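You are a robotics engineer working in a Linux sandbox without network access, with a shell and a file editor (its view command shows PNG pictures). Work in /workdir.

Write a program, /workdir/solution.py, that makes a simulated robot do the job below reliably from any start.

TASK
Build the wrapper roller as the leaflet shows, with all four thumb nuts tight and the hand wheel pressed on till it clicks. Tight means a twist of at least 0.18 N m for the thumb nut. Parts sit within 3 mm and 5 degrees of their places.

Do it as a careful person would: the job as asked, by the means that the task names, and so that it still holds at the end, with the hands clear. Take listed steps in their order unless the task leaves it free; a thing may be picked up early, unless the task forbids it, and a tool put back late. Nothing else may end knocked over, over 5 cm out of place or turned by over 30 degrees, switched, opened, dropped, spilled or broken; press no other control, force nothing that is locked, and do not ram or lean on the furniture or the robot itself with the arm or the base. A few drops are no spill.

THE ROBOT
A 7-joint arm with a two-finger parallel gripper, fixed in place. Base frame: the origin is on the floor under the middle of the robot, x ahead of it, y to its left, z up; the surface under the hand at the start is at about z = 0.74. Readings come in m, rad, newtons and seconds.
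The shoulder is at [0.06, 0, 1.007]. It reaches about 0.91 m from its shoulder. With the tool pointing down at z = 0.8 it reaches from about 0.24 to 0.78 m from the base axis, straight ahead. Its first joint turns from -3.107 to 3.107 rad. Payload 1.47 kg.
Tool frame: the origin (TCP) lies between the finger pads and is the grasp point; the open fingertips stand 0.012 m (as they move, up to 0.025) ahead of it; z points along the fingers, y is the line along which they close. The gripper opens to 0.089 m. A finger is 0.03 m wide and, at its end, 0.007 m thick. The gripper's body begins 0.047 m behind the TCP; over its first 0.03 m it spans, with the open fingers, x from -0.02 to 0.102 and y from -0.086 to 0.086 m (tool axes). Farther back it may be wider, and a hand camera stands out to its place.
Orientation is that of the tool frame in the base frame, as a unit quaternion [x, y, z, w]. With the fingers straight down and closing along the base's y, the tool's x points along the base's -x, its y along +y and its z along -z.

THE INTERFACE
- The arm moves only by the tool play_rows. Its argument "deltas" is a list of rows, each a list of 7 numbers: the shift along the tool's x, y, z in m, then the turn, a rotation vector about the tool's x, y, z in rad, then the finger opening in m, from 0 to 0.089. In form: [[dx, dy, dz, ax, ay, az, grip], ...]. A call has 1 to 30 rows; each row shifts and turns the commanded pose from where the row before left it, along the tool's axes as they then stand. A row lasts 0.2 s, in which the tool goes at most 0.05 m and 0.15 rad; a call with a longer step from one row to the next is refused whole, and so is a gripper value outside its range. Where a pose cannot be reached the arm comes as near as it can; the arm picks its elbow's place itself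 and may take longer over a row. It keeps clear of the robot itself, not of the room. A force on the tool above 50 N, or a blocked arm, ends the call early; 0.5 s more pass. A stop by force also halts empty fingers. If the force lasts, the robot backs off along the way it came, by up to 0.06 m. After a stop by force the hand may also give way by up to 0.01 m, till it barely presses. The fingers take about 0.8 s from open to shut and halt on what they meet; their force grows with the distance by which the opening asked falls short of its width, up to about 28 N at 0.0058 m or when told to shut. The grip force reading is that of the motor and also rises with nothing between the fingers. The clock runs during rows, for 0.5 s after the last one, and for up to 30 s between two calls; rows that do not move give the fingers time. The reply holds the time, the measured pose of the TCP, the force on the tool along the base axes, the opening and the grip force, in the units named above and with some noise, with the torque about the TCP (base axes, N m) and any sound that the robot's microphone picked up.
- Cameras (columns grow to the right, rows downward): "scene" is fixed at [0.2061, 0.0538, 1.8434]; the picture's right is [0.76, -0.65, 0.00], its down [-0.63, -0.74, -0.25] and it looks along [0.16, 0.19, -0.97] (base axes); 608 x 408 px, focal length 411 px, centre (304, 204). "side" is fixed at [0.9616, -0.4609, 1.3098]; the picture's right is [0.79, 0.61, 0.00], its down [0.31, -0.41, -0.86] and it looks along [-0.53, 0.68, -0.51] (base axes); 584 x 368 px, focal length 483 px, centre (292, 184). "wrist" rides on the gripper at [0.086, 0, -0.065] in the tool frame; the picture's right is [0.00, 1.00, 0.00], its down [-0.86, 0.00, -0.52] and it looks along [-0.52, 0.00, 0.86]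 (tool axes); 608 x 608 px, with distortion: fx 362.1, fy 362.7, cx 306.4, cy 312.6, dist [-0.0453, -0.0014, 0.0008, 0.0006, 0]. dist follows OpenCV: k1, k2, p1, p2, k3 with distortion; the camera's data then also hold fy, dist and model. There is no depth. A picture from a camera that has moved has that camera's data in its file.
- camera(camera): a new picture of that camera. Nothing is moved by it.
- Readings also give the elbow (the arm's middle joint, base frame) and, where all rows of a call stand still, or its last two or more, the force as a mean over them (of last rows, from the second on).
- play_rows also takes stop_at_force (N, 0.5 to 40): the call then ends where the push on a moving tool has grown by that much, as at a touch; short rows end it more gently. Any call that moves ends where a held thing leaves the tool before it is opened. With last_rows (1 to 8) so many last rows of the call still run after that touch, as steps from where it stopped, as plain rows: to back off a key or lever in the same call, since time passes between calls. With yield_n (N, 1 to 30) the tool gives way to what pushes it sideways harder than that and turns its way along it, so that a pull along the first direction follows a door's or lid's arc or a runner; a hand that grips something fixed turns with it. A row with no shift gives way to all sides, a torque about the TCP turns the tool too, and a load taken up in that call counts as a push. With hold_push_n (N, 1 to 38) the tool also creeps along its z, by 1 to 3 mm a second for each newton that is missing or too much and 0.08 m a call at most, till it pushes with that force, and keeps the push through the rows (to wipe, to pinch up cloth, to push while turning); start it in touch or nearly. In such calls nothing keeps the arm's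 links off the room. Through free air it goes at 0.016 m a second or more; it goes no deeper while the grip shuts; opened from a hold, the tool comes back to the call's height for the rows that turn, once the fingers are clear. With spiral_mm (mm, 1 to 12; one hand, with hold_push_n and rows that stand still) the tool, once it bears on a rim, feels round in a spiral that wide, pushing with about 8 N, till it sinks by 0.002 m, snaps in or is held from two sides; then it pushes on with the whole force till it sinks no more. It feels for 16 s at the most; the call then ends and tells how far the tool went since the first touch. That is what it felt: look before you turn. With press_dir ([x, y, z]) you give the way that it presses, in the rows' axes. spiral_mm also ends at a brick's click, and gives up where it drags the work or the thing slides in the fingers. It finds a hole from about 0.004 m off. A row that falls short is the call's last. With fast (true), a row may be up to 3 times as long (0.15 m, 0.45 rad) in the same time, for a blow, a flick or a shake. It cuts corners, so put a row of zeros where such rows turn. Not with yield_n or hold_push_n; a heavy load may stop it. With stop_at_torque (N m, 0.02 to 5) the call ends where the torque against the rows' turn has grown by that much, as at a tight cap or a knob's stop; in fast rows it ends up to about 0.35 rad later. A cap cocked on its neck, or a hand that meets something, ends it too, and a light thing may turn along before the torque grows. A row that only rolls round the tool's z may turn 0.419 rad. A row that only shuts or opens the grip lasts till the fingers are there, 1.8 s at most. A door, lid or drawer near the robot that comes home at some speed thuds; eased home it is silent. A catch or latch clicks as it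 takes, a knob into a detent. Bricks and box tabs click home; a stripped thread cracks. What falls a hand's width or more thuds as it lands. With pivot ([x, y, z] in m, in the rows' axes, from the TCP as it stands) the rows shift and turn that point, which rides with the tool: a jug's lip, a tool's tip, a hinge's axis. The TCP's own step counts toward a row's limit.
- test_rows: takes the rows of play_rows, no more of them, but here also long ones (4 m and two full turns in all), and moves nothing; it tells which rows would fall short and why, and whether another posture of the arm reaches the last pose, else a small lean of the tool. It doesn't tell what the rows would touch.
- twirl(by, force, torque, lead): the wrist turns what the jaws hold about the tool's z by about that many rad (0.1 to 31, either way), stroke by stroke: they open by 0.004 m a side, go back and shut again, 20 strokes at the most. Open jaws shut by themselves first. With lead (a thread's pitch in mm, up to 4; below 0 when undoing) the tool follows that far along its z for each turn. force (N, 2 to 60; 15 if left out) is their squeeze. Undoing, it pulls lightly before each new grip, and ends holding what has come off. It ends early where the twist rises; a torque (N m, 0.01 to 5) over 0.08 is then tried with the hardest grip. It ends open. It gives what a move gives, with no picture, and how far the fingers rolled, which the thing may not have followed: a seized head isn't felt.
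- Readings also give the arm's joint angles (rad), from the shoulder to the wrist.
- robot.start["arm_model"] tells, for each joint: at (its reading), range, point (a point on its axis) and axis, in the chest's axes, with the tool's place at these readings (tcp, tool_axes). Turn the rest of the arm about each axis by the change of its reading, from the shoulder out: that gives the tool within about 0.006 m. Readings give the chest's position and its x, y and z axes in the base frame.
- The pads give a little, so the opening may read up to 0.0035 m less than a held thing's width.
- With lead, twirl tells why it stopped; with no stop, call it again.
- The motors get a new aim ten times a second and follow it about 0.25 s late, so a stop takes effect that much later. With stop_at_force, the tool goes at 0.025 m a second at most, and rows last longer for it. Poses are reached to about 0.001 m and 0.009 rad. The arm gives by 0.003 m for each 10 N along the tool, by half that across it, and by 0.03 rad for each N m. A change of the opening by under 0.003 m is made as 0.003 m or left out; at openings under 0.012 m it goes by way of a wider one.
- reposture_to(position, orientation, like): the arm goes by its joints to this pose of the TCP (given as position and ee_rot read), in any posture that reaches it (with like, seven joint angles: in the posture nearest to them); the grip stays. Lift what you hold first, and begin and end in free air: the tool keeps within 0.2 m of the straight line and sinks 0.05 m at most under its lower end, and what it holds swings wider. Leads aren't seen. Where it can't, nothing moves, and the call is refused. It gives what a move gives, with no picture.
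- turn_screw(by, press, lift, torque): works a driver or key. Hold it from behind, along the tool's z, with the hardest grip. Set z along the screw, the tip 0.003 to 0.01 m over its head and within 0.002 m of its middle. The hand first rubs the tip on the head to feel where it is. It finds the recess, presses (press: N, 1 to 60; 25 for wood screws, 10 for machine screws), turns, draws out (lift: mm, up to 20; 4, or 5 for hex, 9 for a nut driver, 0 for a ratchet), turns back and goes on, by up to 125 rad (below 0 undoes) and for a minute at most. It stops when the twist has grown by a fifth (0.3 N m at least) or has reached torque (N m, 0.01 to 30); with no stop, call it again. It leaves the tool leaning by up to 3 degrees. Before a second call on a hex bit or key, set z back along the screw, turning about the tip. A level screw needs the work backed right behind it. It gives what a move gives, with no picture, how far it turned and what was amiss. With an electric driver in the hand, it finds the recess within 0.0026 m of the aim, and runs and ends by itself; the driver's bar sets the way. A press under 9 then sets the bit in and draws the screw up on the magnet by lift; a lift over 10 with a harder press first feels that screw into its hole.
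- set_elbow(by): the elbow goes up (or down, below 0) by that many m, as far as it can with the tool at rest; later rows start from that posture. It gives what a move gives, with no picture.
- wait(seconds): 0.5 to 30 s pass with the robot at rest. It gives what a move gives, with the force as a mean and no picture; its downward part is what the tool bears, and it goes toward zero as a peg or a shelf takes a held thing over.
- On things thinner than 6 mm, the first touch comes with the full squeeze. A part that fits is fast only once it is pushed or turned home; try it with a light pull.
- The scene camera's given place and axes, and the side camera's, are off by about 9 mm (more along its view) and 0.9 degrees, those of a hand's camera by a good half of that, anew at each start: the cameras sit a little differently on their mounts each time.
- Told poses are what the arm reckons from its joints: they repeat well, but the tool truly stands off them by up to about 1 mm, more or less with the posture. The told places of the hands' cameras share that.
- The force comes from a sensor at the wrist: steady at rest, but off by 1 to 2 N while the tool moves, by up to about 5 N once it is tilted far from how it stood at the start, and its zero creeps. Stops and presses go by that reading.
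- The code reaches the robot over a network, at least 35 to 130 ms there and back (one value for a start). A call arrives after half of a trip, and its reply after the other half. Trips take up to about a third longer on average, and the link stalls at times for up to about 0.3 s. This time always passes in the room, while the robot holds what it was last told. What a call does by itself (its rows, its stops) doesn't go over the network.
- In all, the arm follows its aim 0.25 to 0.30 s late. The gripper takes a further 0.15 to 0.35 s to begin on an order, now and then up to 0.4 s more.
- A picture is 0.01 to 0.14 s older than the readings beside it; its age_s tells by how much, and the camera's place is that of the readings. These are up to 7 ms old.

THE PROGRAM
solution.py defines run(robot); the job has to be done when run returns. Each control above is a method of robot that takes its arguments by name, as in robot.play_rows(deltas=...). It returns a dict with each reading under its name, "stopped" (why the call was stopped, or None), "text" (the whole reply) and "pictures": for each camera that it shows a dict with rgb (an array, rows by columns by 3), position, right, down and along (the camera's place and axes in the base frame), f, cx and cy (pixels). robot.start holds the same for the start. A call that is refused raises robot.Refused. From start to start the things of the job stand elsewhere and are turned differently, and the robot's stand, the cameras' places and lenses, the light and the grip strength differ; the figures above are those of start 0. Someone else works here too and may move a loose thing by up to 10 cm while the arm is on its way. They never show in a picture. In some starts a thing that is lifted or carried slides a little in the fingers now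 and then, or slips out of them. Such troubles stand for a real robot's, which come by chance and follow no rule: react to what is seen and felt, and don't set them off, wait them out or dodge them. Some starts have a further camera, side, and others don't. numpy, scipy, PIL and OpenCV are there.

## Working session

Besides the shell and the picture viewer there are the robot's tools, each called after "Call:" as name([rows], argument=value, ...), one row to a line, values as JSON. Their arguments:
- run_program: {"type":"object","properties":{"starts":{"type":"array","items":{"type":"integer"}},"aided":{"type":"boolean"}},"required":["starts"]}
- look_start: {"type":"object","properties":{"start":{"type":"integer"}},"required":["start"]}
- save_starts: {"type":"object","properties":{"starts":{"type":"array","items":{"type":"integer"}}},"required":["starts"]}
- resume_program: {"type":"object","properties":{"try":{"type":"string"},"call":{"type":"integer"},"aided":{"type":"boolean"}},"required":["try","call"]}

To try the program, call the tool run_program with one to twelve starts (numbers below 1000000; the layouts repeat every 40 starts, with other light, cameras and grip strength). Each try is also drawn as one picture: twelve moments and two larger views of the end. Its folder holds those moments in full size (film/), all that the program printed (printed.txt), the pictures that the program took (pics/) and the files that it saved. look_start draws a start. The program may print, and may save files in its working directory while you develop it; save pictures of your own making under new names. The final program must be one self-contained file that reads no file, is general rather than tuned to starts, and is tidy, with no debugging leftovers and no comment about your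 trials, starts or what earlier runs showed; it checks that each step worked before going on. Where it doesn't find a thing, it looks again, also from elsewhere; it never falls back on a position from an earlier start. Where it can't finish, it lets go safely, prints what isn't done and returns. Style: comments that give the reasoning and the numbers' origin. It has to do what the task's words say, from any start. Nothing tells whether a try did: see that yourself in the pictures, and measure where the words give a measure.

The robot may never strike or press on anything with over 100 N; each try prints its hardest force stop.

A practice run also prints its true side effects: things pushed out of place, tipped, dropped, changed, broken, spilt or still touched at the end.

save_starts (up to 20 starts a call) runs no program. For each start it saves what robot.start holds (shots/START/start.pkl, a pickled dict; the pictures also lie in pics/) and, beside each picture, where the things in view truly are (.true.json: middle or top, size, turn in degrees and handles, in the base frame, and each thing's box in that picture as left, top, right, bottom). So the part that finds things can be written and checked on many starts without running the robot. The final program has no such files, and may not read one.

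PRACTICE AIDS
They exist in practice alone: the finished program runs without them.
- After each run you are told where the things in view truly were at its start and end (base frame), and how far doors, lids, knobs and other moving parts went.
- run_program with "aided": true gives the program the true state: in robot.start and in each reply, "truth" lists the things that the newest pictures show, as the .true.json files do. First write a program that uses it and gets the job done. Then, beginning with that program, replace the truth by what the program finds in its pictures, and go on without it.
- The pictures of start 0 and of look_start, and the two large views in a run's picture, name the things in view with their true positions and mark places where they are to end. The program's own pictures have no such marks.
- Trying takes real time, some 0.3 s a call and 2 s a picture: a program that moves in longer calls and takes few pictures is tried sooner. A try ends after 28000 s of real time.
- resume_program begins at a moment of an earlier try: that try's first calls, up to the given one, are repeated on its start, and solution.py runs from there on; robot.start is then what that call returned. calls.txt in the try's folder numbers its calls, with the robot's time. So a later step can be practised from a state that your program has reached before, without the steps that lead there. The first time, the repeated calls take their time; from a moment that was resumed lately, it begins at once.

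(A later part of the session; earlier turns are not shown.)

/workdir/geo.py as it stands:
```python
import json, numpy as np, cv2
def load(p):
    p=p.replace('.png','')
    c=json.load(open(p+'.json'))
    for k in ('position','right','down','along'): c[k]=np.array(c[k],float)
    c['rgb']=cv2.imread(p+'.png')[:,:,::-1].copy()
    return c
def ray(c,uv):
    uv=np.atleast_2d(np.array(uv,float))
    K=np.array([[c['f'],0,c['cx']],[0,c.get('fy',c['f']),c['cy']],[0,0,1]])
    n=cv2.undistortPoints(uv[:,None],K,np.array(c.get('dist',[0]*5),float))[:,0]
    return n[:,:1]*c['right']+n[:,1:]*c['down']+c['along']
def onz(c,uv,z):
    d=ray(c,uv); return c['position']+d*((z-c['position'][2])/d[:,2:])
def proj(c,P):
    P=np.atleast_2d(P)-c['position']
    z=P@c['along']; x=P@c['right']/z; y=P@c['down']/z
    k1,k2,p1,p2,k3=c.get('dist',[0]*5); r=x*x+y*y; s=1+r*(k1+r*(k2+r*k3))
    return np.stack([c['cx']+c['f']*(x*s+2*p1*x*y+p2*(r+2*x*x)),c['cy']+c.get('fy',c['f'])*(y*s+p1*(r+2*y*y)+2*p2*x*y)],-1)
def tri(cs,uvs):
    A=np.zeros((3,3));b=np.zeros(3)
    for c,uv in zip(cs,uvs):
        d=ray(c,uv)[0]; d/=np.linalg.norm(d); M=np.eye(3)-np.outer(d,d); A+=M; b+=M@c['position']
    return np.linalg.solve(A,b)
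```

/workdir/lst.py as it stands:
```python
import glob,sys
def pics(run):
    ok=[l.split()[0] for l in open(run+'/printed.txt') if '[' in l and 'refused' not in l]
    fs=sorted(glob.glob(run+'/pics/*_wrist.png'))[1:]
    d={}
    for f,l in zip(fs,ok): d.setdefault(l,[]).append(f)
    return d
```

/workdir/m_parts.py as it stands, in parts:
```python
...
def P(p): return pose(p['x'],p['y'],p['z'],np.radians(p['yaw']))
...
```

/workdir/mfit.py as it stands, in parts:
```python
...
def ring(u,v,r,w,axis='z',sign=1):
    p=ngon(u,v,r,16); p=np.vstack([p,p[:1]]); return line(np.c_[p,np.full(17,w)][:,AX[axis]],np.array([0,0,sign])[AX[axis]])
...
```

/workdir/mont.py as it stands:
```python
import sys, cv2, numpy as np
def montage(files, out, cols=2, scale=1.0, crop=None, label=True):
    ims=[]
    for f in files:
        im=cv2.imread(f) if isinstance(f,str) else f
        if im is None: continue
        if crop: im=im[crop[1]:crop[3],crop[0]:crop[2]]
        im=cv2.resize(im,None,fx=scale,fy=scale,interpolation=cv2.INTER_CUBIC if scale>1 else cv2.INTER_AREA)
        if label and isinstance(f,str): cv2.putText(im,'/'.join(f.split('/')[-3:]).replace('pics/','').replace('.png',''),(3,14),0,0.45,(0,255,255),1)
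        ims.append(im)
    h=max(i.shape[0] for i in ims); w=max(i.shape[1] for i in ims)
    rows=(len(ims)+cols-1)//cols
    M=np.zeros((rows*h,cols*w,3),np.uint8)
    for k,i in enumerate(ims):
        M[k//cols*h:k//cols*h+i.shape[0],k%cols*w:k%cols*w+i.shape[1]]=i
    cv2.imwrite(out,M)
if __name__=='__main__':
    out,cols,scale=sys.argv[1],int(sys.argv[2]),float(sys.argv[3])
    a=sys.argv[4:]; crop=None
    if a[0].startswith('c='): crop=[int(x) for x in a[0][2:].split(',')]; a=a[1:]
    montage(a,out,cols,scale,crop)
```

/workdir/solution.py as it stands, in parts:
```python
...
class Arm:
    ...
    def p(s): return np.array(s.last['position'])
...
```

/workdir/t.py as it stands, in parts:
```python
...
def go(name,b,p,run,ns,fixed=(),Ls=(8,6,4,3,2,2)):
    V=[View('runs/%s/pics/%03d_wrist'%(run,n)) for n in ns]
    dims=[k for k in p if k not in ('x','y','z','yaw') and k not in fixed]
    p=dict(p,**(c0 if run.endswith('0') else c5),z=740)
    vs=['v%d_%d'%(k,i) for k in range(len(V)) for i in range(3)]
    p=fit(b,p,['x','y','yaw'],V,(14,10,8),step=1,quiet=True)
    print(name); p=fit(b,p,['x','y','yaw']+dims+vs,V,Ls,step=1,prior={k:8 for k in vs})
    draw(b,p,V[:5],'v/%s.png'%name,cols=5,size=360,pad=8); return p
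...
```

View /workdir/start0/pics/000_scene.png

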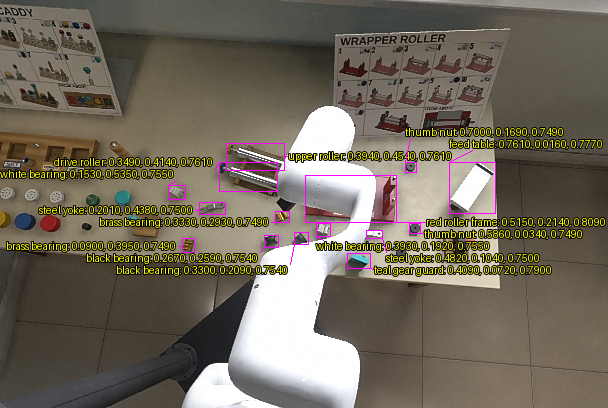

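View /workdir/start0/pics/000_wrist.png

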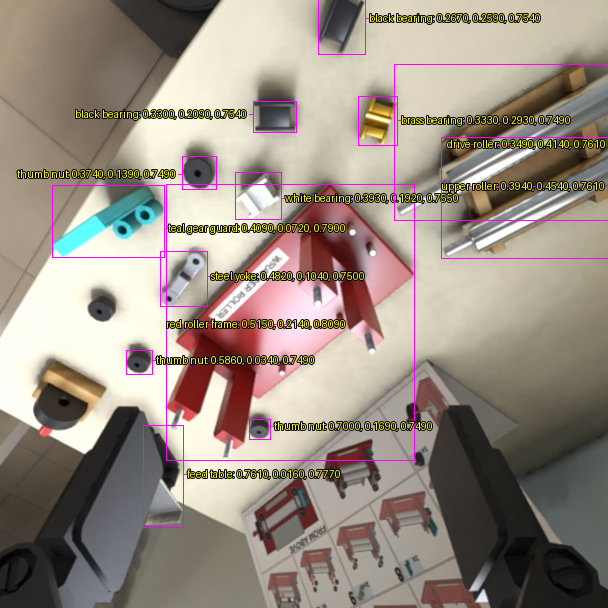

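View /workdir/start0/pics/000_side.png

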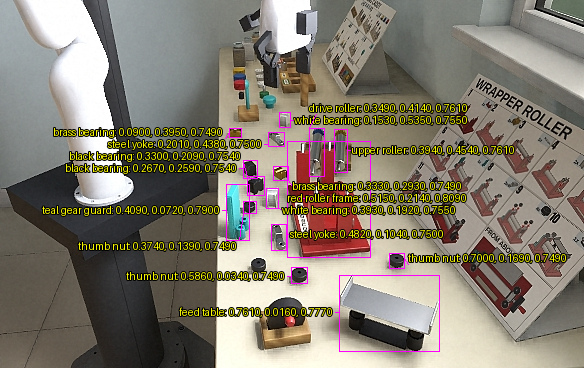

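```bash
cd /workdir && cat shots/0/pics/000_wrist.true.json | head -c 3000; echo; python3 -c "
import pickle
s=pickle.load(open('shots/0/start.pkl','rb'))
for k,v in s.items():
    if k=='pictures': print({c:{kk:(vv if kk!='rgb' else vv.shape) for kk,vv in p.items()} for c,p in v.items()})
    else: print(k,v)
"; ls v; cat runs/003_start0/solution.py | tail -50
```

```text
{"time_s": 0.0, "things": [{"name": "red roller frame", "centre": [0.515, 0.214, 0.809], "size": [0.244, 0.127, 0.138], "yaw": -45.0, "tilt": 0, "foot_top_z": [0.74, 0.878], "box": [166, 184, 414, 460]}, {"name": "brass bearing", "centre": [0.09, 0.395, 0.749], "size": [0.021, 0.032, 0.018], "yaw": 128.0, "tilt": 0, "foot_top_z": [0.74, 0.758]}, {"name": "brass bearing", "centre": [0.333, 0.293, 0.749], "size": [0.021, 0.032, 0.018], "yaw": -104.0, "tilt": 0, "foot_top_z": [0.74, 0.758], "box": [358, 96, 397, 145]}, {"name": "white bearing", "centre": [0.393, 0.192, 0.755], "size": [0.021, 0.032, 0.031], "yaw": -147.0, "tilt": 0, "foot_top_z": [0.74, 0.771], "box": [235, 172, 281, 219]}, {"name": "white bearing", "centre": [0.153, 0.535, 0.755], "size": [0.021, 0.032, 0.031], "yaw": 20.0, "tilt": 0, "foot_top_z": [0.74, 0.771]}, {"name": "black bearing", "centre": [0.267, 0.259, 0.754], "size": [0.021, 0.032, 0.028], "yaw": -114.0, "tilt": 0, "foot_top_z": [0.74, 0.768], "box": [318, -13, 365, 54]}, {"name": "black bearing", "centre": [0.33, 0.209, 0.754], "size": [0.021, 0.032, 0.028], "yaw": -1.0, "tilt": 0, "foot_top_z": [0.74, 0.768], "box": [253, 101, 296, 132]}, {"name": "drive roller", "centre": [0.349, 0.414, 0.761], "size": [0.03, 0.03, 0.225], "yaw": -59.0, "tilt": 90, "foot_top_z": [0.746, 0.776], "box": [394, 64, 634, 220]}, {"name": "upper roller", "centre": [0.394, 0.454, 0.761], "size":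 [0.03, 0.03, 0.203], "yaw": -59.0, "tilt": 90, "foot_top_z": [0.746, 0.776], "box": [441, 137, 635, 258]}, {"name": "steel yoke", "centre": [0.201, 0.438, 0.75], "size": [0.018, 0.074, 0.02], "yaw": -113.0, "tilt": 0, "foot_top_z": [0.74, 0.76]}, {"name": "steel yoke", "centre": [0.482, 0.104, 0.75], "size": [0.018, 0.074, 0.02], "yaw": 50.0, "tilt": 0, "foot_top_z": [0.74, 0.76], "box": [160, 251, 207, 306]}, {"name": "feed table", "centre": [0.761, 0.016, 0.777], "size": [0.132, 0.052, 0.074], "yaw": -168.0, "tilt": 0, "foot_top_z": [0.74, 0.814], "box": [143, 425, 183, 527]}, {"name": "teal gear guard", "centre": [0.409, 0.072, 0.79], "size": [0.03, 0.046, 0.099], "yaw": -151.0, "tilt": 0, "foot_top_z": [0.74, 0.839], "box": [52, 185, 164, 257]}, {"name": "thumb nut", "centre": [0.586, 0.034, 0.749], "size": [0.027, 0.027, 0.018], "yaw": 35.0, "tilt": 0, "foot_top_z": [0.74, 0.758], "box": [126, 350, 152, 374]}, {"name": "thumb nut", "centre": [0.374, 0.139, 0.749], "size": [0.027, 0.027, 0.018], "yaw": -157.0, "tilt": 0, "foot_top_z": [0.74, 0.758], "box": [182, 156, 216, 189]}, {"name": "thumb nut", "centre": [0.7, 0.169, 0.749], "size": [0.027, 0.027, 0.018], "yaw": 179.0, "tilt": 0, "foot_top_z": [0.74, 0.758], "box": [249, 419, 270, 439]}]}
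stopped None
text time: 0.0
position: [0.4102, 0.2302, 1.022]
ee_rot: [0.0, 1.0, 0.001, -0.001]
wrist_force: [0.0, 0.0, 0.0]
ft_torque: [0.0, 0.0, 0.0]
opening: 0.0888
grasp_force: 0.0
joint angles: [0.845, -0.204, -0.241, 2.093, -0.049, 1.248, -2.519]
elbow: [0.0631, -0.0152, 1.3041]
chest position: [0.0002, 0.0, 1.007]
chest axes: [[1.0, 0.0, 0.0], [0.0, 1.0, 0.0], [0.0, 0.0, 1.0]]
time 0.0
position [0.4102, 0.2302, 1.022]
ee_rot [0.0, 1.0, 0.001, -0.001]
wrist_force [0.0, 0.0, 0.0]
ft_torque [0.0, 0.0, 0.0]
opening 0.0888
grasp_force 0.0
joint angles [0.845, -0.204, -0.241, 2.093, -0.049, 1.248, -2.519]
elbow [0.0631, -0.0152, 1.3041]
chest position [0.0002, 0.0, 1.007]
chest axes [[1.0, 0.0, 0.0], [0.0, 1.0, 0.0], [0.0, 0.0, 1.0]]
{'scene': {'position': array([0.2061, 0.0538, 1.8434]), 'right': array([ 0.7618, -0.6478,  0.    ]), 'down': array([-0.6266, -0.7369, -0.2536]), 'along': array([ 0.1643,  0.1932, -0.9673]), 'f': 410.8, 'cx': 304.0, 'cy': 204.0, 'age_s': 0.101, 'rgb': (408, 608, 3)}, 'wrist': {'position': array([0.3235, 0.2299, 1.0866]), 'right': array([-0.0011,  1.    ,  0.001 ]), 'down': array([8.562e-01, 5.000e-04, 5.167e-01]), 'along': array([ 0.5167,  0.0014, -0.8561]), 'f': 362.1, 'cx': 306.4, 'cy': 312.6, 'fy': 362.7, 'dist': array([-0.0453, -0.0014,  0.0008,  0.0006,  0.    ]), 'model': 'radial', 'age_s': 0.087, 'rgb': (608, 608, 3)}, 'side': {'position': array([ 0.9616, -0.4609,  1.3098]), 'right': array([0.7916, 0.611 , 0.    ]), 'down': array([ 0.3127, -0.4051, -0.8591]), 'along': array([-0.525 ,  0.6801, -0.5117]), 'f': 483.0, 'cx': 292.0, 'cy': 184.0, 'age_s': 0.102, 'rgb': (368, 584, 3)}}
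arm_model {'at': [0.84422, -0.2042, -0.24138, 2.09282, -0.04922, 1.24756, -2.51799], 'range': [[-3.05433, 3.05433], [-2.02458, 2.05949], [-3.05433, 3.05433], [-0.05236, 3.15905], [-3.05433, 3.05433], [-1.65806, 3.10669], [-3.05433, 3.05433]], 'point': [[0.06, 0.0, 0.0], [0.06, 0.0, 0.0], [0.0205, -0.0444, 0.2869], [0.0631, -0.0154, 0.2973], [0.3489, 0.1855, 0.2619], [0.3489, 0.1855, 0.2619], [0.4105, 0.23, 0.1649]], 'axis': [[0.0, 0.0, 1.0], [-0.7475, 0.6643, 0.0], [-0.1347, -0.1516, 0.9792], [-0.5704, 0.8199, 0.0485], [0.7695, 0.5541, -0.3176], [-0.5838, 0.8119, 0.0019], [-0.001, 0.0016, -1.0]], 'slides': [False, False, False, False, False, False, False], 'tcp': [0.4103, 0.2302, 0.0151], 'tool_axes': [[-1.0, 0.0001, 0.001], [0.0001, 1.0, 0.0016], [-0.001, 0.0016, -1.0]]}
a.png
b.png
black.png
brass.png
drive.png
guard.png
nut.png
table.png
table0.png
upper.png
wheel.png
white.png
yoke.png
        q=np.array([az,0.2,0,1.4,0,1.2,(az-head)%(2*np.pi)-np.pi])
        for it in range(60):
            pp,RR,J=s.fk(q); e=np.r_[p-pp,Rot.from_matrix(R@RR.T).as_rotvec()]
            J=np.vstack([J,[0,0,1,0,0,0,0]]); e=np.r_[e,-q[2]]
            dq=np.linalg.solve(J.T@J+1e-4*np.eye(7),J.T@e); q=q+dq*min(1,0.3/max(1e-9,abs(dq).max()))
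            q[:6]=np.clip(q[:6],lim[:6,0]+.03,lim[:6,1]-.03)
            if abs(e).max()<1e-4: break
        q[6]=(q[6]+np.pi)%(2*np.pi)-np.pi
        return q if abs(e).max()<1e-3 and abs(q[6])<3.0 else None
    def jump(s,p,R):
        q=s.ik(np.array(p),R)
        if q is None: return False
        try:
            s.last=s.r.reposture_to(position=[float(x) for x in p],orientation=Rot.from_matrix(R).as_quat().tolist(),like=q.tolist())
        except s.r.Refused as e:
            print('refused',e); return False
        return True
def run(robot):
    a=Arm(robot)
    def view(name,t,dist,R,zmin=0.90):
        p=np.array(t)-R@(CAM+ALONG*dist)
        if a.ik(p,R) is None: print(name,'unreachable'); return
        if p[2]<zmin: print(name,'low'); return
        q=a.ik(p,R)
        if abs(q-a.last['joint angles']).max()<0.7: a.go(p,R)
        else:
            if a.p[2]<0.95: a.go([*a.p[:2],0.96])
            if not a.jump([p[0],p[1],max(p[2],0.96)],R): return
            a.go(p,R)
        a.shot(); print(name,a.last['time'],np.round((a.p-p)*1e3,1),np.round(q,2),a.last['joint angles'])
    BL=np.array([.595,.375,.74]); BR=np.array([.95,.11,.74]); TL=np.array([.678,.493,1.01])
    u=BR-BL; v=TL-BL; yaw=np.arctan2(u[0],-u[1])
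    R=down(yaw+.1,np.radians(30))
    for vv in (.8,.45):
        for uu in (.45,.65,.85):
            view('leaf',BL+u*uu+v*vv,.17,R,0.86)
    view('leaf',BL+u*.8+v*.2,.17,down(yaw+.1,np.radians(15)),0.83)
    a.go([.6,.2,1.0])
    F=np.array([.515,.214,.79])
    for h in range(8):
        view('frame',F,.27,down(np.radians(45*h+45)+.15))
    for h in range(4):
        view('frame top',F,.27,down(np.radians(90*h+45)+.15,-.45))
    for name,t,y in [('brass',[.09,.395,.749],128),('white',[.153,.535,.755],20),('black',[.267,.259,.754],-114),('yoke',[.201,.438,.75],-113),('guard',[.409,.072,.79],-151),('table',[.761,.016,.777],-168),('nut',[.586,.034,.749],35),('wheel',[.62,-.09,.77],0)]:
        for h in range(4):
            view(name,t,.13 if t[2]<.76 else .17,down(np.radians(90*h+y+20),.1),0.785 if t[2]<.76 else .85)
        view(name+' top',t,.13 if t[2]<.76 else .16,down(np.radians(180),-.5),0.785)
    for t in ([.37,.434,.76],[.42,.35,.76],[.32,.52,.76]):
        for h in (-59,121,211):
            view('roller',t,.2,down(np.radians(h)),0.82)
```

```bash
cd /workdir && python3 mont.py v/a.png 3 1.0 shots/{1,2,3,4,5,6,7,8,9}/pics/000_scene.png && python3 mont.py v/b.png 3 1.0 shots/{10,11,12,13,14,15,16,17,18}/pics/000_scene.png
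```

```text
(no output)
```

View /workdir/v/a.png

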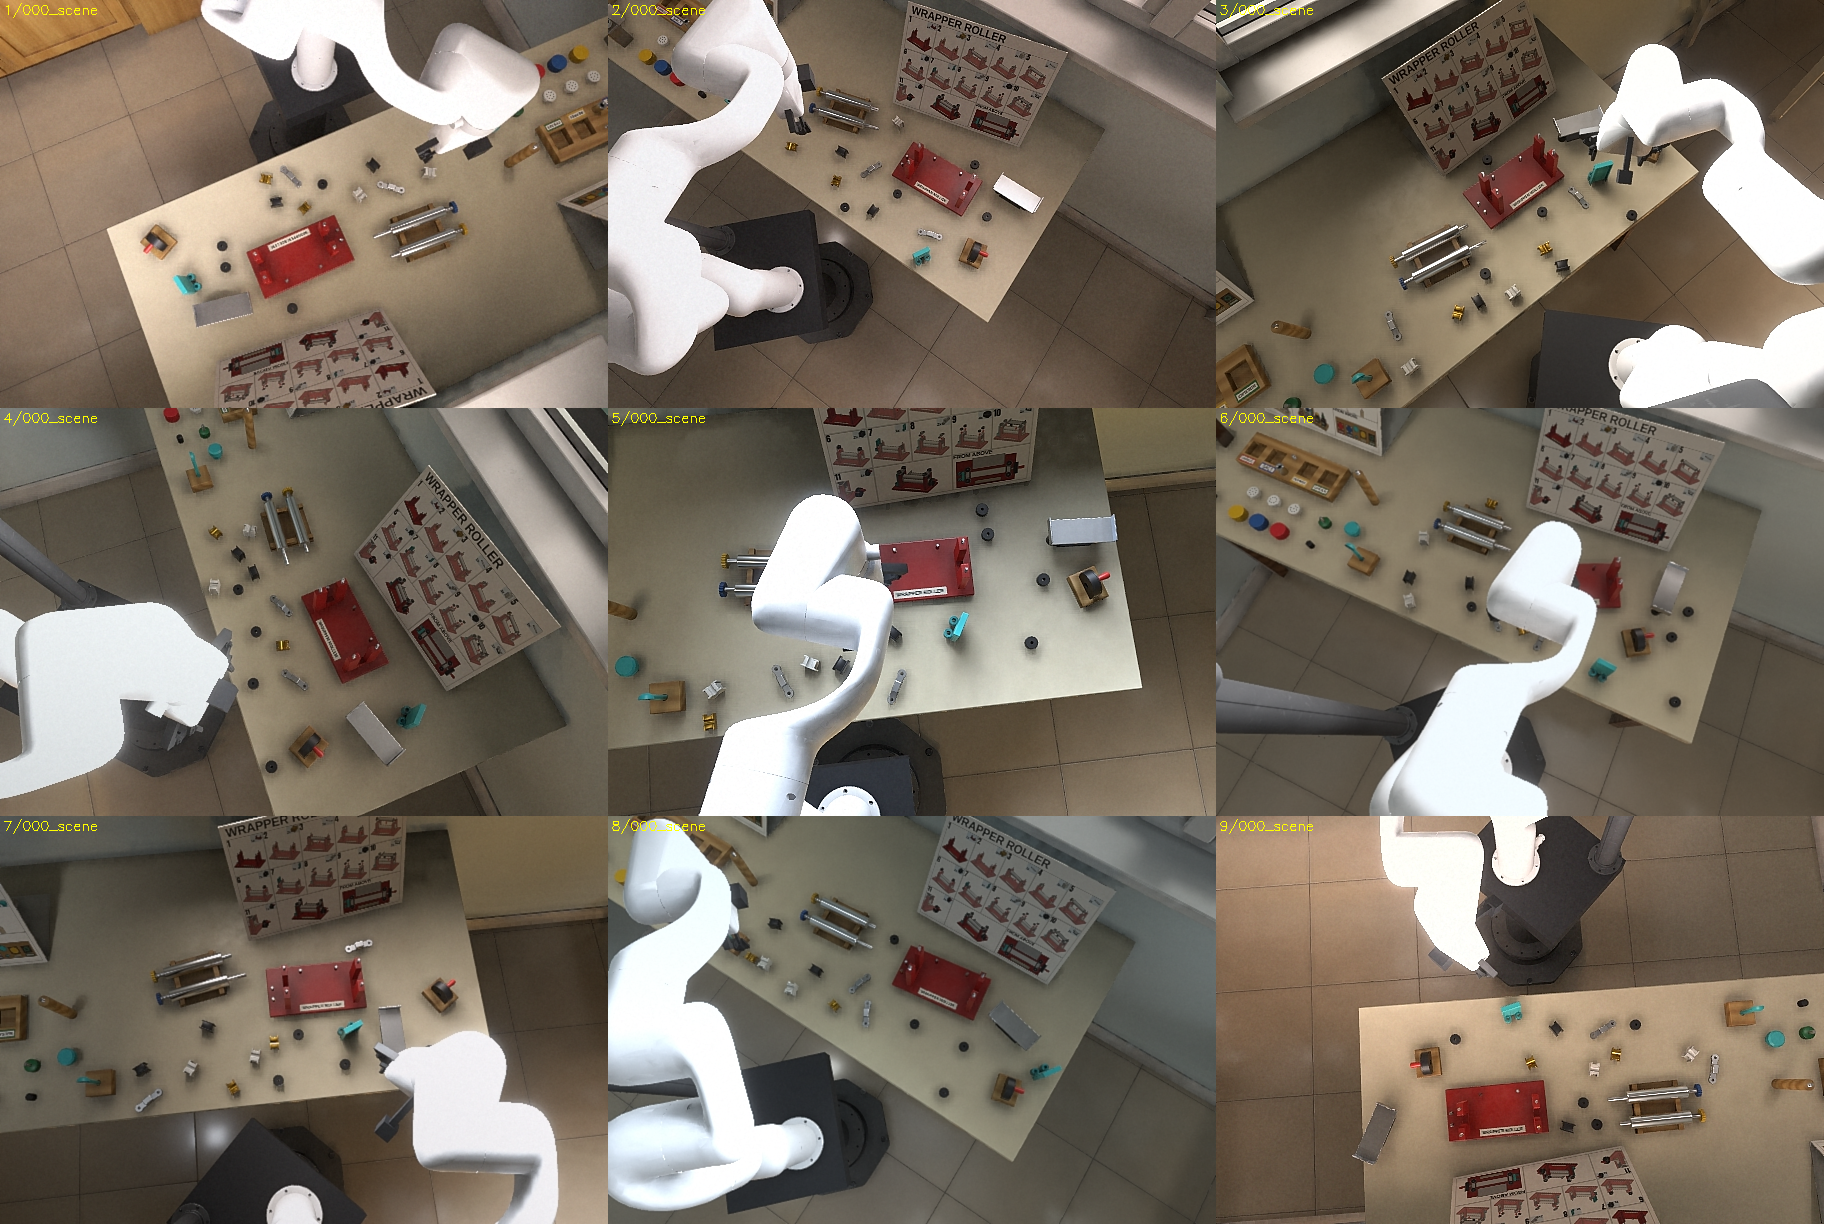

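```bash
cd /workdir && python3 mont.py v/a.png 1 3.0 c=100,200,520,408 shots/9/pics/000_scene.png && head -30 runs/003_start0/printed.txt | cut -c1-120; python3 - <<'E'
import json,glob
for s in range(20):
    for f in glob.glob(f'shots/{s}/pics/000_scene.true.json'):
        t=json.load(open(f))['things']
        print(s,[ (x['centre'],x['yaw']) for x in t if 'frame' in x['name']],[ (x['yaw']) for x in t if 'drive' in x['name']])
E
ls runs/002_start0/pics | head -40; ls runs/004_start5/pics | head -30
```

```text
leaf unreachable
leaf unreachable
leaf unreachable
leaf 7.2 [0.7 0.4 2.1] [0.29 0.82 0.   1.11 0.46 0.87 2.16] [0.286, 0.817, -0.002, 1.108, 0.469, 0.864, 2.159]
leaf unreachable
leaf unreachable
leaf unreachable
frame 10.8 [ 0.2 -0.2  0.4] [ 0.38 -0.03  0.    2.11 -0.    1.06  2.59] [0.332, -0.031, 0.052, 2.107, 0.0, 1.066, 2.59]
frame 13.6 [ 0.  -0.1 -0.6] [ 0.33  0.08  0.    1.98 -0.    1.08  1.76] [0.297, 0.082, 0.038, 1.977, -0.003, 1.086, 1.75
frame 16.2 [-0.7  0.7  1.2] [ 0.35  0.21  0.    1.81 -0.    1.12  0.99] [0.337, 0.204, 0.016, 1.819, 0.0, 1.115, 0.984]
frame 18.9 [-0.   0.1 -0.3] [ 0.41  0.29  0.    1.7  -0.    1.15  0.26] [0.407, 0.293, 0.005, 1.702, -0.002, 1.15, 0.265
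frame 21.5 [ 0.2 -0.9 -0.3] [ 0.49  0.28  0.    1.72 -0.    1.14 -0.45] [0.445, 0.278, 0.044, 1.723, -0.014, 1.143, -0.4
frame 24.1 [ 0.2  0.2 -0. ] [ 0.54  0.18  0.    1.86 -0.    1.11 -1.18] [0.475, 0.182, 0.07, 1.848, -0.016, 1.115, -1.17
frame 26.8 [-0.  -0.4  0.3] [ 0.54  0.04  0.    2.02 -0.    1.08 -1.97] [0.422, 0.044, 0.115, 2.021, 0.0, 1.075, -1.967]
frame 29.6 [ 0.  -0.6 -0.3] [ 0.47 -0.05  0.    2.13 -0.    1.06 -2.82] [0.382, -0.049, 0.086, 2.131, 0.012, 1.056, -2.8
frame top 37.8 [0.4 0.9 0. ] [ 0.54  0.56 -0.    1.26 -0.17  1.73  2.76] [0.569, 0.574, -0.035, 1.244, -0.154, 1.745, 2.
frame top 40.9 [ 0.5 -0.8  0.1] [ 0.65 -0.01 -0.    2.14 -0.54  0.95  1.59] [0.541, -0.01, 0.103, 2.14, -0.538, 0.944, 1
frame top 45.7 [ 0.9 -0.2 -0.1] [ 0.35 -0.17 -0.    2.38  0.44  0.6  -0.91] [0.368, -0.171, -0.021, 2.374, 0.433, 0.604,
frame top 49.1 [0.  0.1 0.1] [ 0.24  0.38  0.    1.56  0.34  1.5  -2.34] [0.248, 0.38, -0.012, 1.56, 0.349, 1.506, -2.34
brass 56.4 [-0.6 -0.7 -0.4] [ 1.5   0.08 -0.    2.53  0.19  0.5   1.9 ] [1.349, 0.079, 0.152, 2.532, 0.161, 0.492, 1.92]
brass 62.0 [ 0.1 -0.6 -0.3] [ 1.49  0.09 -0.    2.48  0.07  0.67  0.42] [1.473, 0.091, 0.021, 2.475, 0.072, 0.672, 0.426
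brass 67.5 [-0.1  0.1  0.8] [ 1.49  0.08  0.    2.49 -0.15  0.62 -0.96] [1.473, 0.084, 0.021, 2.489, -0.148, 0.625, -0.9
brass 73.1 [ 0.3 -1.2 -0.2] [ 1.49  0.08  0.    2.55 -0.11  0.43 -2.57] [1.447, 0.075, 0.04, 2.548, -0.119, 0.438, -2.56
brass top low
white 74.7 [ 1.   0.1 -0.5] [ 1.4   0.45  0.    1.97 -0.11  0.65 -2.36] [1.442, 0.45, -0.047, 1.967, -0.065, 0.649, -2.3
white 83.8 [-0.  -0.6 -0.1] [ 1.4   0.45 -0.    1.96  0.12  0.67  2.18] [1.386, 0.45, 0.01, 1.962, 0.119, 0.672, 2.182]
white 89.4 [-0.3 -0.  -0.8] [1.39 0.47 0.   1.89 0.08 0.86 0.64] [1.358, 0.475, 0.042, 1.89, 0.058, 0.857, 0.658]
white 95.9 [0.5 1.2 0.7] [ 1.4   0.47 -0.    1.9  -0.1   0.84 -0.79] [1.363, 0.471, 0.044, 1.895, -0.127, 0.841, -0.778]
white top 103.8 [-0.6  0.   0.1] [ 1.63  0.52 -0.    1.92 -0.68  0.86  2.13] [1.691, 0.52, -0.066, 1.925, -0.639, 0.84, 
black 110.4 [0.3 0.4 0.5] [ 0.9  -0.12  0.    2.7  -0.1   0.64 -0.52] [0.873, -0.117, 0.026, 2.7, -0.093, 0.642, -0.524]
0 [([0.515, 0.214, 0.809], -45.0)] [-59.0]
1 [([0.514, -0.244, 0.809], -91.0)] [-94.0]
2 [([0.555, 0.239, 0.809], -42.0)] [-29.0]
3 [([0.473, 0.331, 0.809], -45.0)] [-54.0]
4 [([0.543, 0.371, 0.809], -42.0)] [-50.0]
5 [([0.54, -0.181, 0.809], -91.0)] [-97.0]
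6 [([0.434, 0.349, 0.809], -20.0)] [-43.0]
7 [([0.508, 0.296, 0.809], -45.0)] [-34.0]
8 [([0.509, 0.336, 0.809], -37.0)] [-40.0]
9 [([0.576, 0.384, 0.809], 136.0)] [-43.0]
10 [([0.62, 0.294, 0.809], 134.0)] [-43.0]
11 [([0.508, 0.367, 0.809], -45.0)] [-41.0]
12 [([0.492, 0.361, 0.809], 106.0)] [-52.0]
13 [([0.623, 0.273, 0.809], -46.0)] [-40.0]
14 [([0.552, 0.316, 0.809], -45.0)] [-45.0]
15 [([0.579, 0.296, 0.809], -45.0)] [-46.0]
16 [([0.531, -0.155, 0.809], -94.0)] [-90.0]
17 [([0.662, 0.334, 0.809], -43.0)] [-52.0]
18 [([0.541, 0.381, 0.809], 110.0)] [-37.0]
19 [([0.465, 0.317, 0.809], -55.0)] [-49.0]
000_scene.json
000_scene.png
000_side.json
000_side.png
000_wrist.json
000_wrist.png
004_wrist.json
004_wrist.png
006_wrist.json
006_wrist.png
008_wrist.json
008_wrist.png
011_wrist.json
011_wrist.png
013_wrist.json
013_wrist.png
015_wrist.json
015_wrist.png
017_wrist.json
017_wrist.png
019_wrist.json
019_wrist.png
022_wrist.json
022_wrist.png
024_wrist.json
024_wrist.png
026_wrist.json
026_wrist.png
028_wrist.json
028_wrist.png
000_scene.json
000_scene.png
000_side.json
000_side.png
000_wrist.json
000_wrist.png
003_wrist.json
003_wrist.png
006_wrist.json
006_wrist.png
008_wrist.json
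008_wrist.png
010_wrist.json
010_wrist.png
015_wrist.json
015_wrist.png
020_wrist.json
020_wrist.png
023_wrist.json
023_wrist.png
027_wrist.json
027_wrist.png
031_wrist.json
031_wrist.png
035_wrist.json
035_wrist.png
038_wrist.json
038_wrist.png
044_wrist.json
044_wrist.png
```

View /workdir/v/a.png

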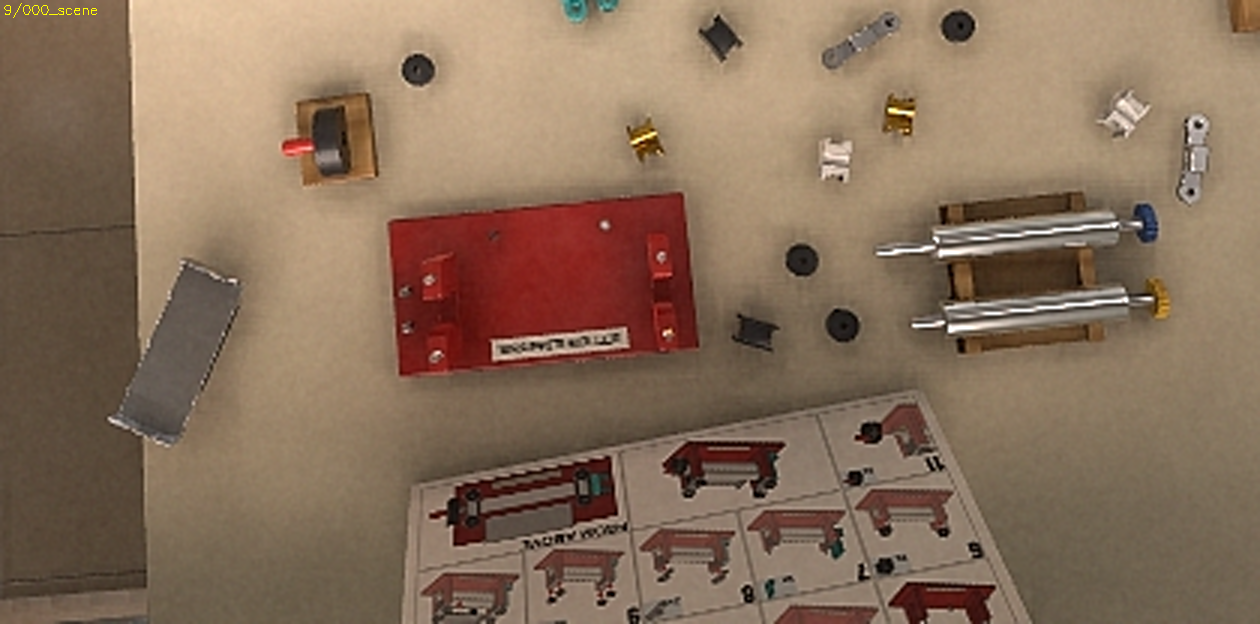

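```bash
cd /workdir && cat t2.py; python3 - <<'E'
from lst import pics
d=pics('runs/003_start0')
for k,v in d.items(): print(k,[f.split('/')[-1][:3] for f in v])
d=pics('runs/004_start5')
for k,v in d.items(): print(k,[f.split('/')[-1][:3] for f in v])
from geo import *
c=load('start0/pics/000_wrist'); print(onz(c,[(100,305),(139,361),(199,172)],.755))
E
```

```text
from t import *
R5='004_start5'
go('wheel',wheel,dict(x=467,y=-534,yaw=-73,zc=31,r=27,t=9,hr=5,hy=0,hz=18,h1=4,h2=6,hl=36,b0=-26,b1=26,bw=34,bh=18),R5,(44,53,63,72,87,49,58,68,77,82),Ls=(8,6,4,3,2,2))
go('table',table,dict(x=574,y=-526,yaw=87,l=66,y0=-26,y1=26,z0=55,z1=58,t=3,h=74,px=45,r=12,sh=24,lr=8,fl=35,f0=-15,f1=15,fh=4),R5,(92,97,102,68,87,72,77,63),Ls=(3,2,2))
montage(['v/%s.png'%n for n in 'wheel table'.split()],'v/a.png',1,label=False)
leaf ['004']
frame ['007', '011', '014', '018', '021', '025', '028', '032', '036', '039', '043', '046']
brass ['050', '055', '060', '065']
white ['067', '072', '077', '082', '087']
black ['092', '097', '102', '107', '111']
yoke ['116', '120', '125', '130']
guard ['135', '139', '144', '148', '153']
table ['157', '162', '166']
nut ['171', '175', '180', '184']
wheel ['189']
roller ['193', '198', '202', '206', '211', '215', '219', '224', '228']
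leaf ['003', '006', '008', '010']
frame ['015', '020', '023', '027', '031', '035']
slot ['038']
wheel ['044', '049', '053', '058', '063', '068', '072', '077', '082', '087']
table ['092', '097', '102']
nut ['106']
gear ['111']
shaft ['117']
[[0.51411996 0.00898004 0.755     ]
 [0.59006213 0.03345513 0.755     ]
 [0.38012312 0.136238   0.755     ]]
```

View /workdir/v/wheel.png

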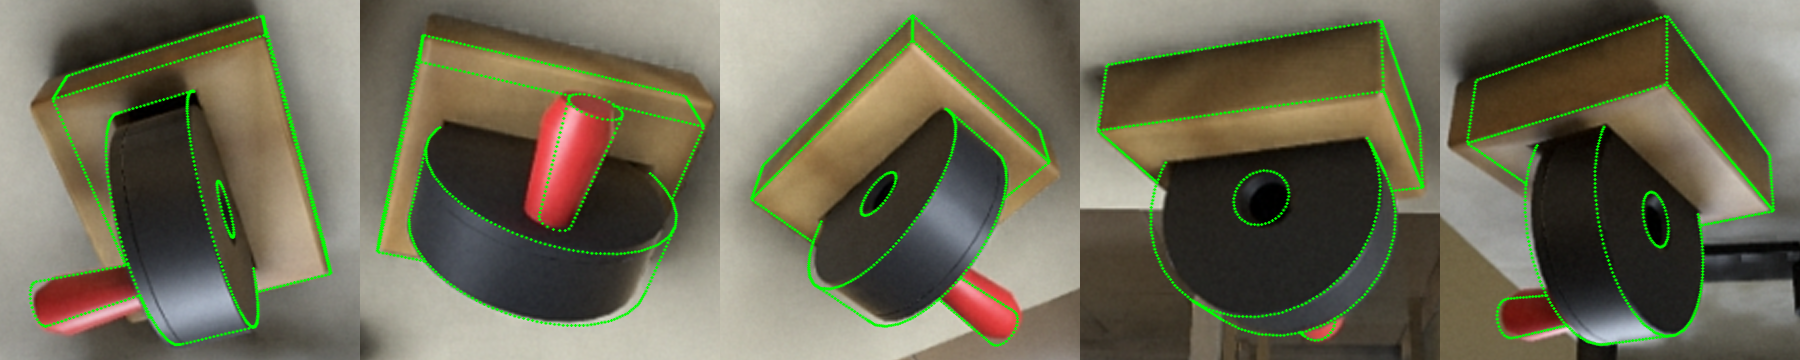

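```bash
cd /workdir && cat > t2.py <<'E'
from t import *
R5='004_start5'
def wheel2(p):
    s=[cyl(0,p['zc'],p['r'],-p['t'],p['t'],'x',n=32),ring(0,p['zc'],p['hr'],-p['t'],'x',-1),cyl(p['hy'],p['zc']+p['hz'],p['h1'],p['t'],p['hl'],'x',r2=p['h2'],n=16)]
    s+=[box(p['b0'],p['b1'],p['by0'],p['by1'],0,p['bh'])]
    return s,P(p)
p=dict(x=467,y=-534,yaw=-73,zc=31,r=26,t=9,hr=6,hy=0,hz=18,h1=5,h2=6,hl=38,b0=-26,b1=33,by0=-34,by1=34,bh=18)
for it in range(3):
    p=go('wheel',wheel2,p,R5,(44,53,63,72,87,49,58,68,77,82),Ls=(14,14,12,10,8,6,4,3,2,2))
    p={k:v for k,v in p.items() if k[0] not in 'vc' and k!='z'}
E
sed -i 's/p=fit(b,p,\[.x.,.y.,.yaw.\],V,(14,10,8),step=1,quiet=True)/pass/' t.py; python3 t2.py
```

```text
wheel
rms 0.32 inl 0.79 x=467.17(0.12) y=-535.84(0.13) yaw=-73.05(0.05) zc=32.13(0.08) r=27.88(0.04) t=9.43(0.03) hr=6.90(0.13) hy=1.36(0.08) hz=17.11(0.11) h1=5.22(0.12) h2=6.17(0.09) hl=35.23(0.10) b0=-29.32(0.06) b1=29.93(0.06) by0=-36.86(0.07) by1=32.57(0.06) bh=18.38(0.08)
wheel
rms 0.32 inl 0.79 x=467.17(0.12) y=-535.84(0.13) yaw=-73.05(0.05) zc=32.13(0.08) r=27.88(0.04) t=9.43(0.03) hr=6.91(0.12) hy=1.36(0.08) hz=17.10(0.11) h1=5.20(0.12) h2=6.19(0.09) hl=35.22(0.10) b0=-29.32(0.06) b1=29.93(0.06) by0=-36.85(0.07) by1=32.57(0.06) bh=18.38(0.08)
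wheel
rms 0.32 inl 0.79 x=467.17(0.12) y=-535.84(0.13) yaw=-73.05(0.05) zc=32.13(0.08) r=27.88(0.04) t=9.43(0.03) hr=6.92(0.12) hy=1.37(0.08) hz=17.11(0.11) h1=5.16(0.12) h2=6.21(0.09) hl=35.19(0.10) b0=-29.32(0.06) b1=29.93(0.06) by0=-36.85(0.07) by1=32.57(0.06) bh=18.39(0.08)
```

View /workdir/v/wheel.png

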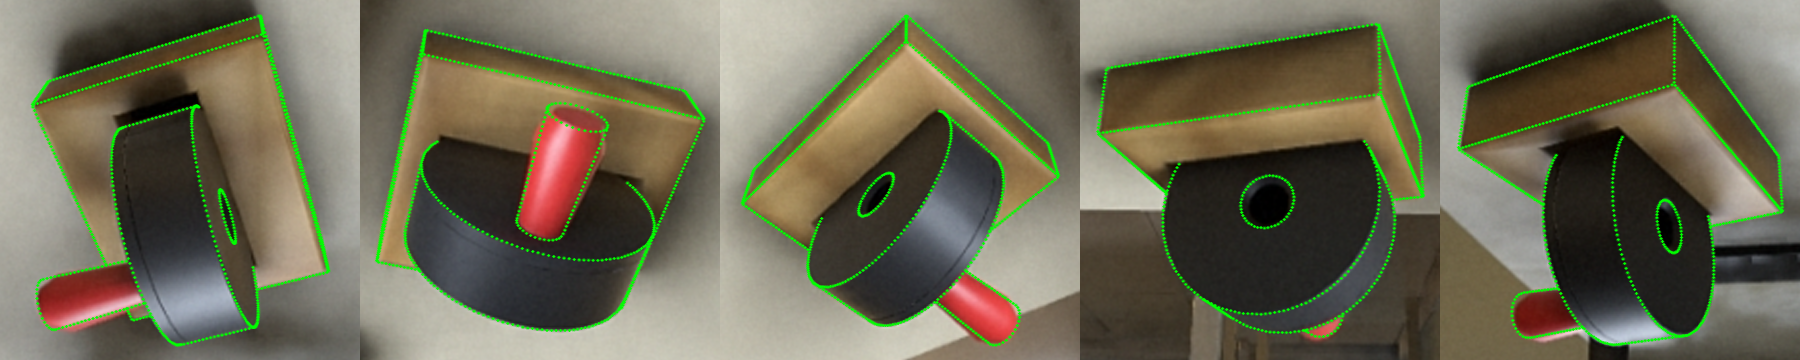

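```bash
mkdir -p /workdir/src && cd /workdir && cat > src/10_geom.py <<'E'
import itertools

import cv2
import numpy as np
from scipy.spatial.transform import Rotation


# --------------------------------------------------------------------------
# Poses: 4 x 4 matrices, lengths in mm, angles in rad
# --------------------------------------------------------------------------

UP = np.array([0.0, 0.0, 1.0])
inv = np.linalg.inv
norm = np.linalg.norm


def pose(x=0.0, y=0.0, z=0.0, yaw=0.0):
    c, s = np.cos(yaw), np.sin(yaw)
    return np.array([[c, -s, 0, x], [s, c, 0, y], [0, 0, 1, z], [0, 0, 0, 1.0]])


def rigid(rotation, position=(0, 0, 0)):
    T = np.eye(4)
    T[:3, :3], T[:3, 3] = rotation, position
    return T


def spin(rotvec, about=(0, 0, 0)):
    """A turn by a rotation vector about a point."""
    R = cv2.Rodrigues(np.array(rotvec, float))[0]
    return rigid(R, about - R @ about)


def twist(v):
    return rigid(cv2.Rodrigues(np.array(v[3:], float))[0], v[:3])


def shifted(T, d):
    return rigid(T[:3, :3], T[:3, 3] + d)


def apply(T, X):
    return np.asarray(X, float) @ T[:3, :3].T + T[:3, 3]


def rotvec(R):
    return Rotation.from_matrix(R[:3, :3]).as_rotvec()


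def yaw_of(T):
    return np.arctan2(T[1, 0], T[0, 0])


def wrap(angle):
    return (angle + np.pi) % (2 * np.pi) - np.pi


def downward(position, heading, tilt=0.0):
    """The tool pointing down, its camera looking toward `heading`; a tilt
    above 0 swings the fingers that way too."""
    h = np.array([np.cos(heading), np.sin(heading), 0])
    return rigid(np.c_[-h, np.cross(UP, h), -UP], position) @ spin([0, -tilt, 0])


def between(A, B, share):
    T = A @ spin(rotvec(inv(A) @ B) * share)
    return rigid(T[:3, :3], A[:3, 3] + share * (B[:3, 3] - A[:3, 3]))
E
cat > src/x_arm0.py <<'E'


def tip_length(opening):
    return 12 + np.sqrt(55 ** 2 - (35.465 - (89 - opening) / 2) ** 2) - 42.04


class Arm:
    def __init__(self, robot):
        self.robot = robot
        self.read(robot.start)
        self.aim = self.pose
        self.grip = 89.0
        model = robot.start['arm_model']
        self.model = {k: np.array(model[k], float) for k in ('at', 'range', 'point', 'axis', 'tcp', 'tool_axes')}
        self.chest = 1e3 * np.array(robot.start['chest position'])

    def read(self, reply):
        self.reply = reply
        self.pose = rigid(Rotation.from_quat(reply['ee_rot']).as_matrix(), 1e3 * np.array(reply['position']))
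        self.opening = 1e3 * reply['opening']
        self.force = np.array(reply['wrist_force'])
        self.joints = np.array(reply['joint angles'])

    def play(self, rows, **options):
        self.read(self.robot.play_rows(deltas=[[float(x) for x in row] for row in rows], **options))
        if self.reply['stopped'] or norm(self.pose[:3, 3] - self.aim[:3, 3]) > 8 or 'hold_push_n' in options:
            self.aim = self.pose
        return not self.reply['stopped']

    def move(self, *goals, step=40.0, turn=0.13, **options):
        rows, aims, last = [], [], self.aim
        for goal in goals:
            n = int(max(norm(goal[:3, 3] - last[:3, 3]) / step, norm(rotvec(inv(last) @ goal)) / turn)) + 1
            for T in [between(last, goal, (i + 1) / n) for i in range(n)]:
                d = inv(last) @ T
                rows.append([*d[:3, 3] / 1e3, *rotvec(d), self.grip / 1e3])
                aims.append(T)
                last = T
        for i in range(0, len(rows), 30):
            self.aim = aims[i:i + 30][-1]
            if not self.play(rows[i:i + 30], **options):
                return False
        return True

    def fingers(self, opening):
        self.grip = opening
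        self.play([[0, 0, 0, 0, 0, 0, opening / 1e3]])

    def forward(self, q):
        m = self.model
        T, axes, points = np.eye(4), [], []
        for axis, point, angle in zip(m['axis'], 1e3 * m['point'], q - m['at']):
            axes.append(T[:3, :3] @ axis)
            points.append(apply(T, point))
            T = T @ spin(axis / norm(axis) * angle, point)
        T = T @ rigid(m['tool_axes'].T, 1e3 * m['tcp'])
        jacobian = np.vstack([np.cross(axes, T[:3, 3] - points).T / 1e3, np.transpose(axes)])
        return shifted(T, self.chest), jacobian

    def solve(self, T):
        low, high = self.model['range'].T
        azimuth = np.arctan2(T[1, 3], T[0, 3] - 60)
        q = np.array([azimuth, 0.2, 0, 1.4, 0, 1.2, wrap(azimuth - yaw_of(T))])
        for _ in range(40):
            now, J = self.forward(q)
            error = np.r_[(T[:3, 3] - now[:3, 3]) / 1e3, rotvec(T @ inv(now)), -q[2]]
            if abs(error).max() < 3e-4:
                q[6] = wrap(q[6])
                return q if abs(q[6]) < 3.0 else None
            J = np.vstack([J, np.eye(7)[2]])
            dq = np.linalg.solve(J.T @ J + 1e-4 * np.eye(7), J.T @ error)
            q = q + dq * min(1, 0.3 / abs(dq).max())
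            q[:6] = np.clip(q[:6], low[:6] + 0.03, high[:6] - 0.03)

    def jump(self, T):
        q = self.solve(T)
        self.read(self.robot.reposture_to(position=(T[:3, 3] / 1e3).tolist(), like=q.tolist(),
                                          orientation=Rotation.from_matrix(T[:3, :3]).as_quat().tolist()))
        self.aim = T
E
cat > src/x_mech.py <<'E'

D=np.radians
def run(robot):
    a=Arm(robot); F=pose(515.8,201.3,740,D(-44.95))
    def say(t,ref=None):
        r=a.reply; p=apply(inv(F),a.pose[:3,3])
        print('%-16s t%.0f'%(t,r['time']),np.round(p,1),'F',np.round(F[:3,:3].T@a.force,1),'T',np.round(F[:3,:3].T@r['ft_torque'],2),'o%.1f'%a.opening,r['stopped'] or '',r.get('sound',''),[k for k in r if k not in robot.start and 'joints allow' not in k])
    def shot(c='wrist'): robot.camera(camera=c)
    def high(T,z=985): return shifted(T,UP*(z-T[2,3]))
    def travel(T,z=985):
        a.move(high(a.aim,max(z,a.aim[2,3])))
        H=high(T,z)
        while a.solve(H) is None: H=shifted(H,-10*UP)
        a.jump(H)
    def best(P,grasps):
        c=[(abs(q[6]),i) for i,G in enumerate(grasps) for q in [a.solve(P@G)] if q is not None]
        return grasps[min(c)[1]]
    def pick(name,P,G,w,o):
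        T=P@G; travel(T); a.fingers(o); a.move(shifted(T,45*UP)); shot(); a.move(T,step=10,stop_at_force=8); say(name+' down'); a.fingers(0); say('shut'); a.move(shifted(T,30*UP),step=10); shot()
    def place(name,T,hover,o,force=8,z=985):
        travel(T,z); a.move(shifted(T,hover*UP)); say(name+' hover'); shot(); shot('side')
        a.move(shifted(T,-4*UP),step=5,stop_at_force=force); say('down'); print('   above seat %.1f'%(a.pose[2,3]-T[2,3]))
        if a.pose[2,3]-T[2,3]>3:
            a.play([[0,0,0,0,0,0,0]]*3,hold_push_n=10,spiral_mm=3); say('spiral'); print(a.reply['text']); print('   above seat %.1f'%(a.pose[2,3]-T[2,3]))
            a.move(shifted(a.aim,UP*(T[2,3]-4-a.aim[2,3])),step=5,stop_at_force=force); say('down'); print('   above seat %.1f'%(a.pose[2,3]-T[2,3]))
        shot('side'); a.fingers(o); say('open'); a.move(shifted(a.aim,hover*UP),step=15); shot()
    def bearing(name,x,y,yaw,tip,side,z):
        P=pose(x,y,740,D(yaw)); gs=[downward([0,0,tip+tip_length(21)],h) for h in (D(90),D(-90))]
        pick(name,P,best(P,gs),21,36); Q=F@pose(85*side,0,z); place(name,Q@best(Q,gs),122-z+8,27)
    bearing('brass',333,293,-104,9,-1,39)
    bearing('brass',90,395,128,9,1,39)
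    def roller(name,x,y,yaw,off,z):
        P=pose(x,y,761,D(yaw))@pose(off); G=downward([0,0,tip_length(28)-9],np.pi,0)
        pick(name,P,G,28,42); place(name,F@pose(0,0,z)@G,140-z+15,36,z=1000)
    roller('drive',349,414,-59,-7.5,55)
    bearing('white',393,192,-147,17,-1,57)
    bearing('white',153,535,20,17,1,57)
    roller('upper',394,454,-59,3.5,86)
    bearing('black',267,259,-114,16,-1,88)
    bearing('black',330,209,-1,16,1,88)
E
cat src/10_geom.py src/x_arm0.py src/x_mech.py > solution.py
```

```text
(no output)
```

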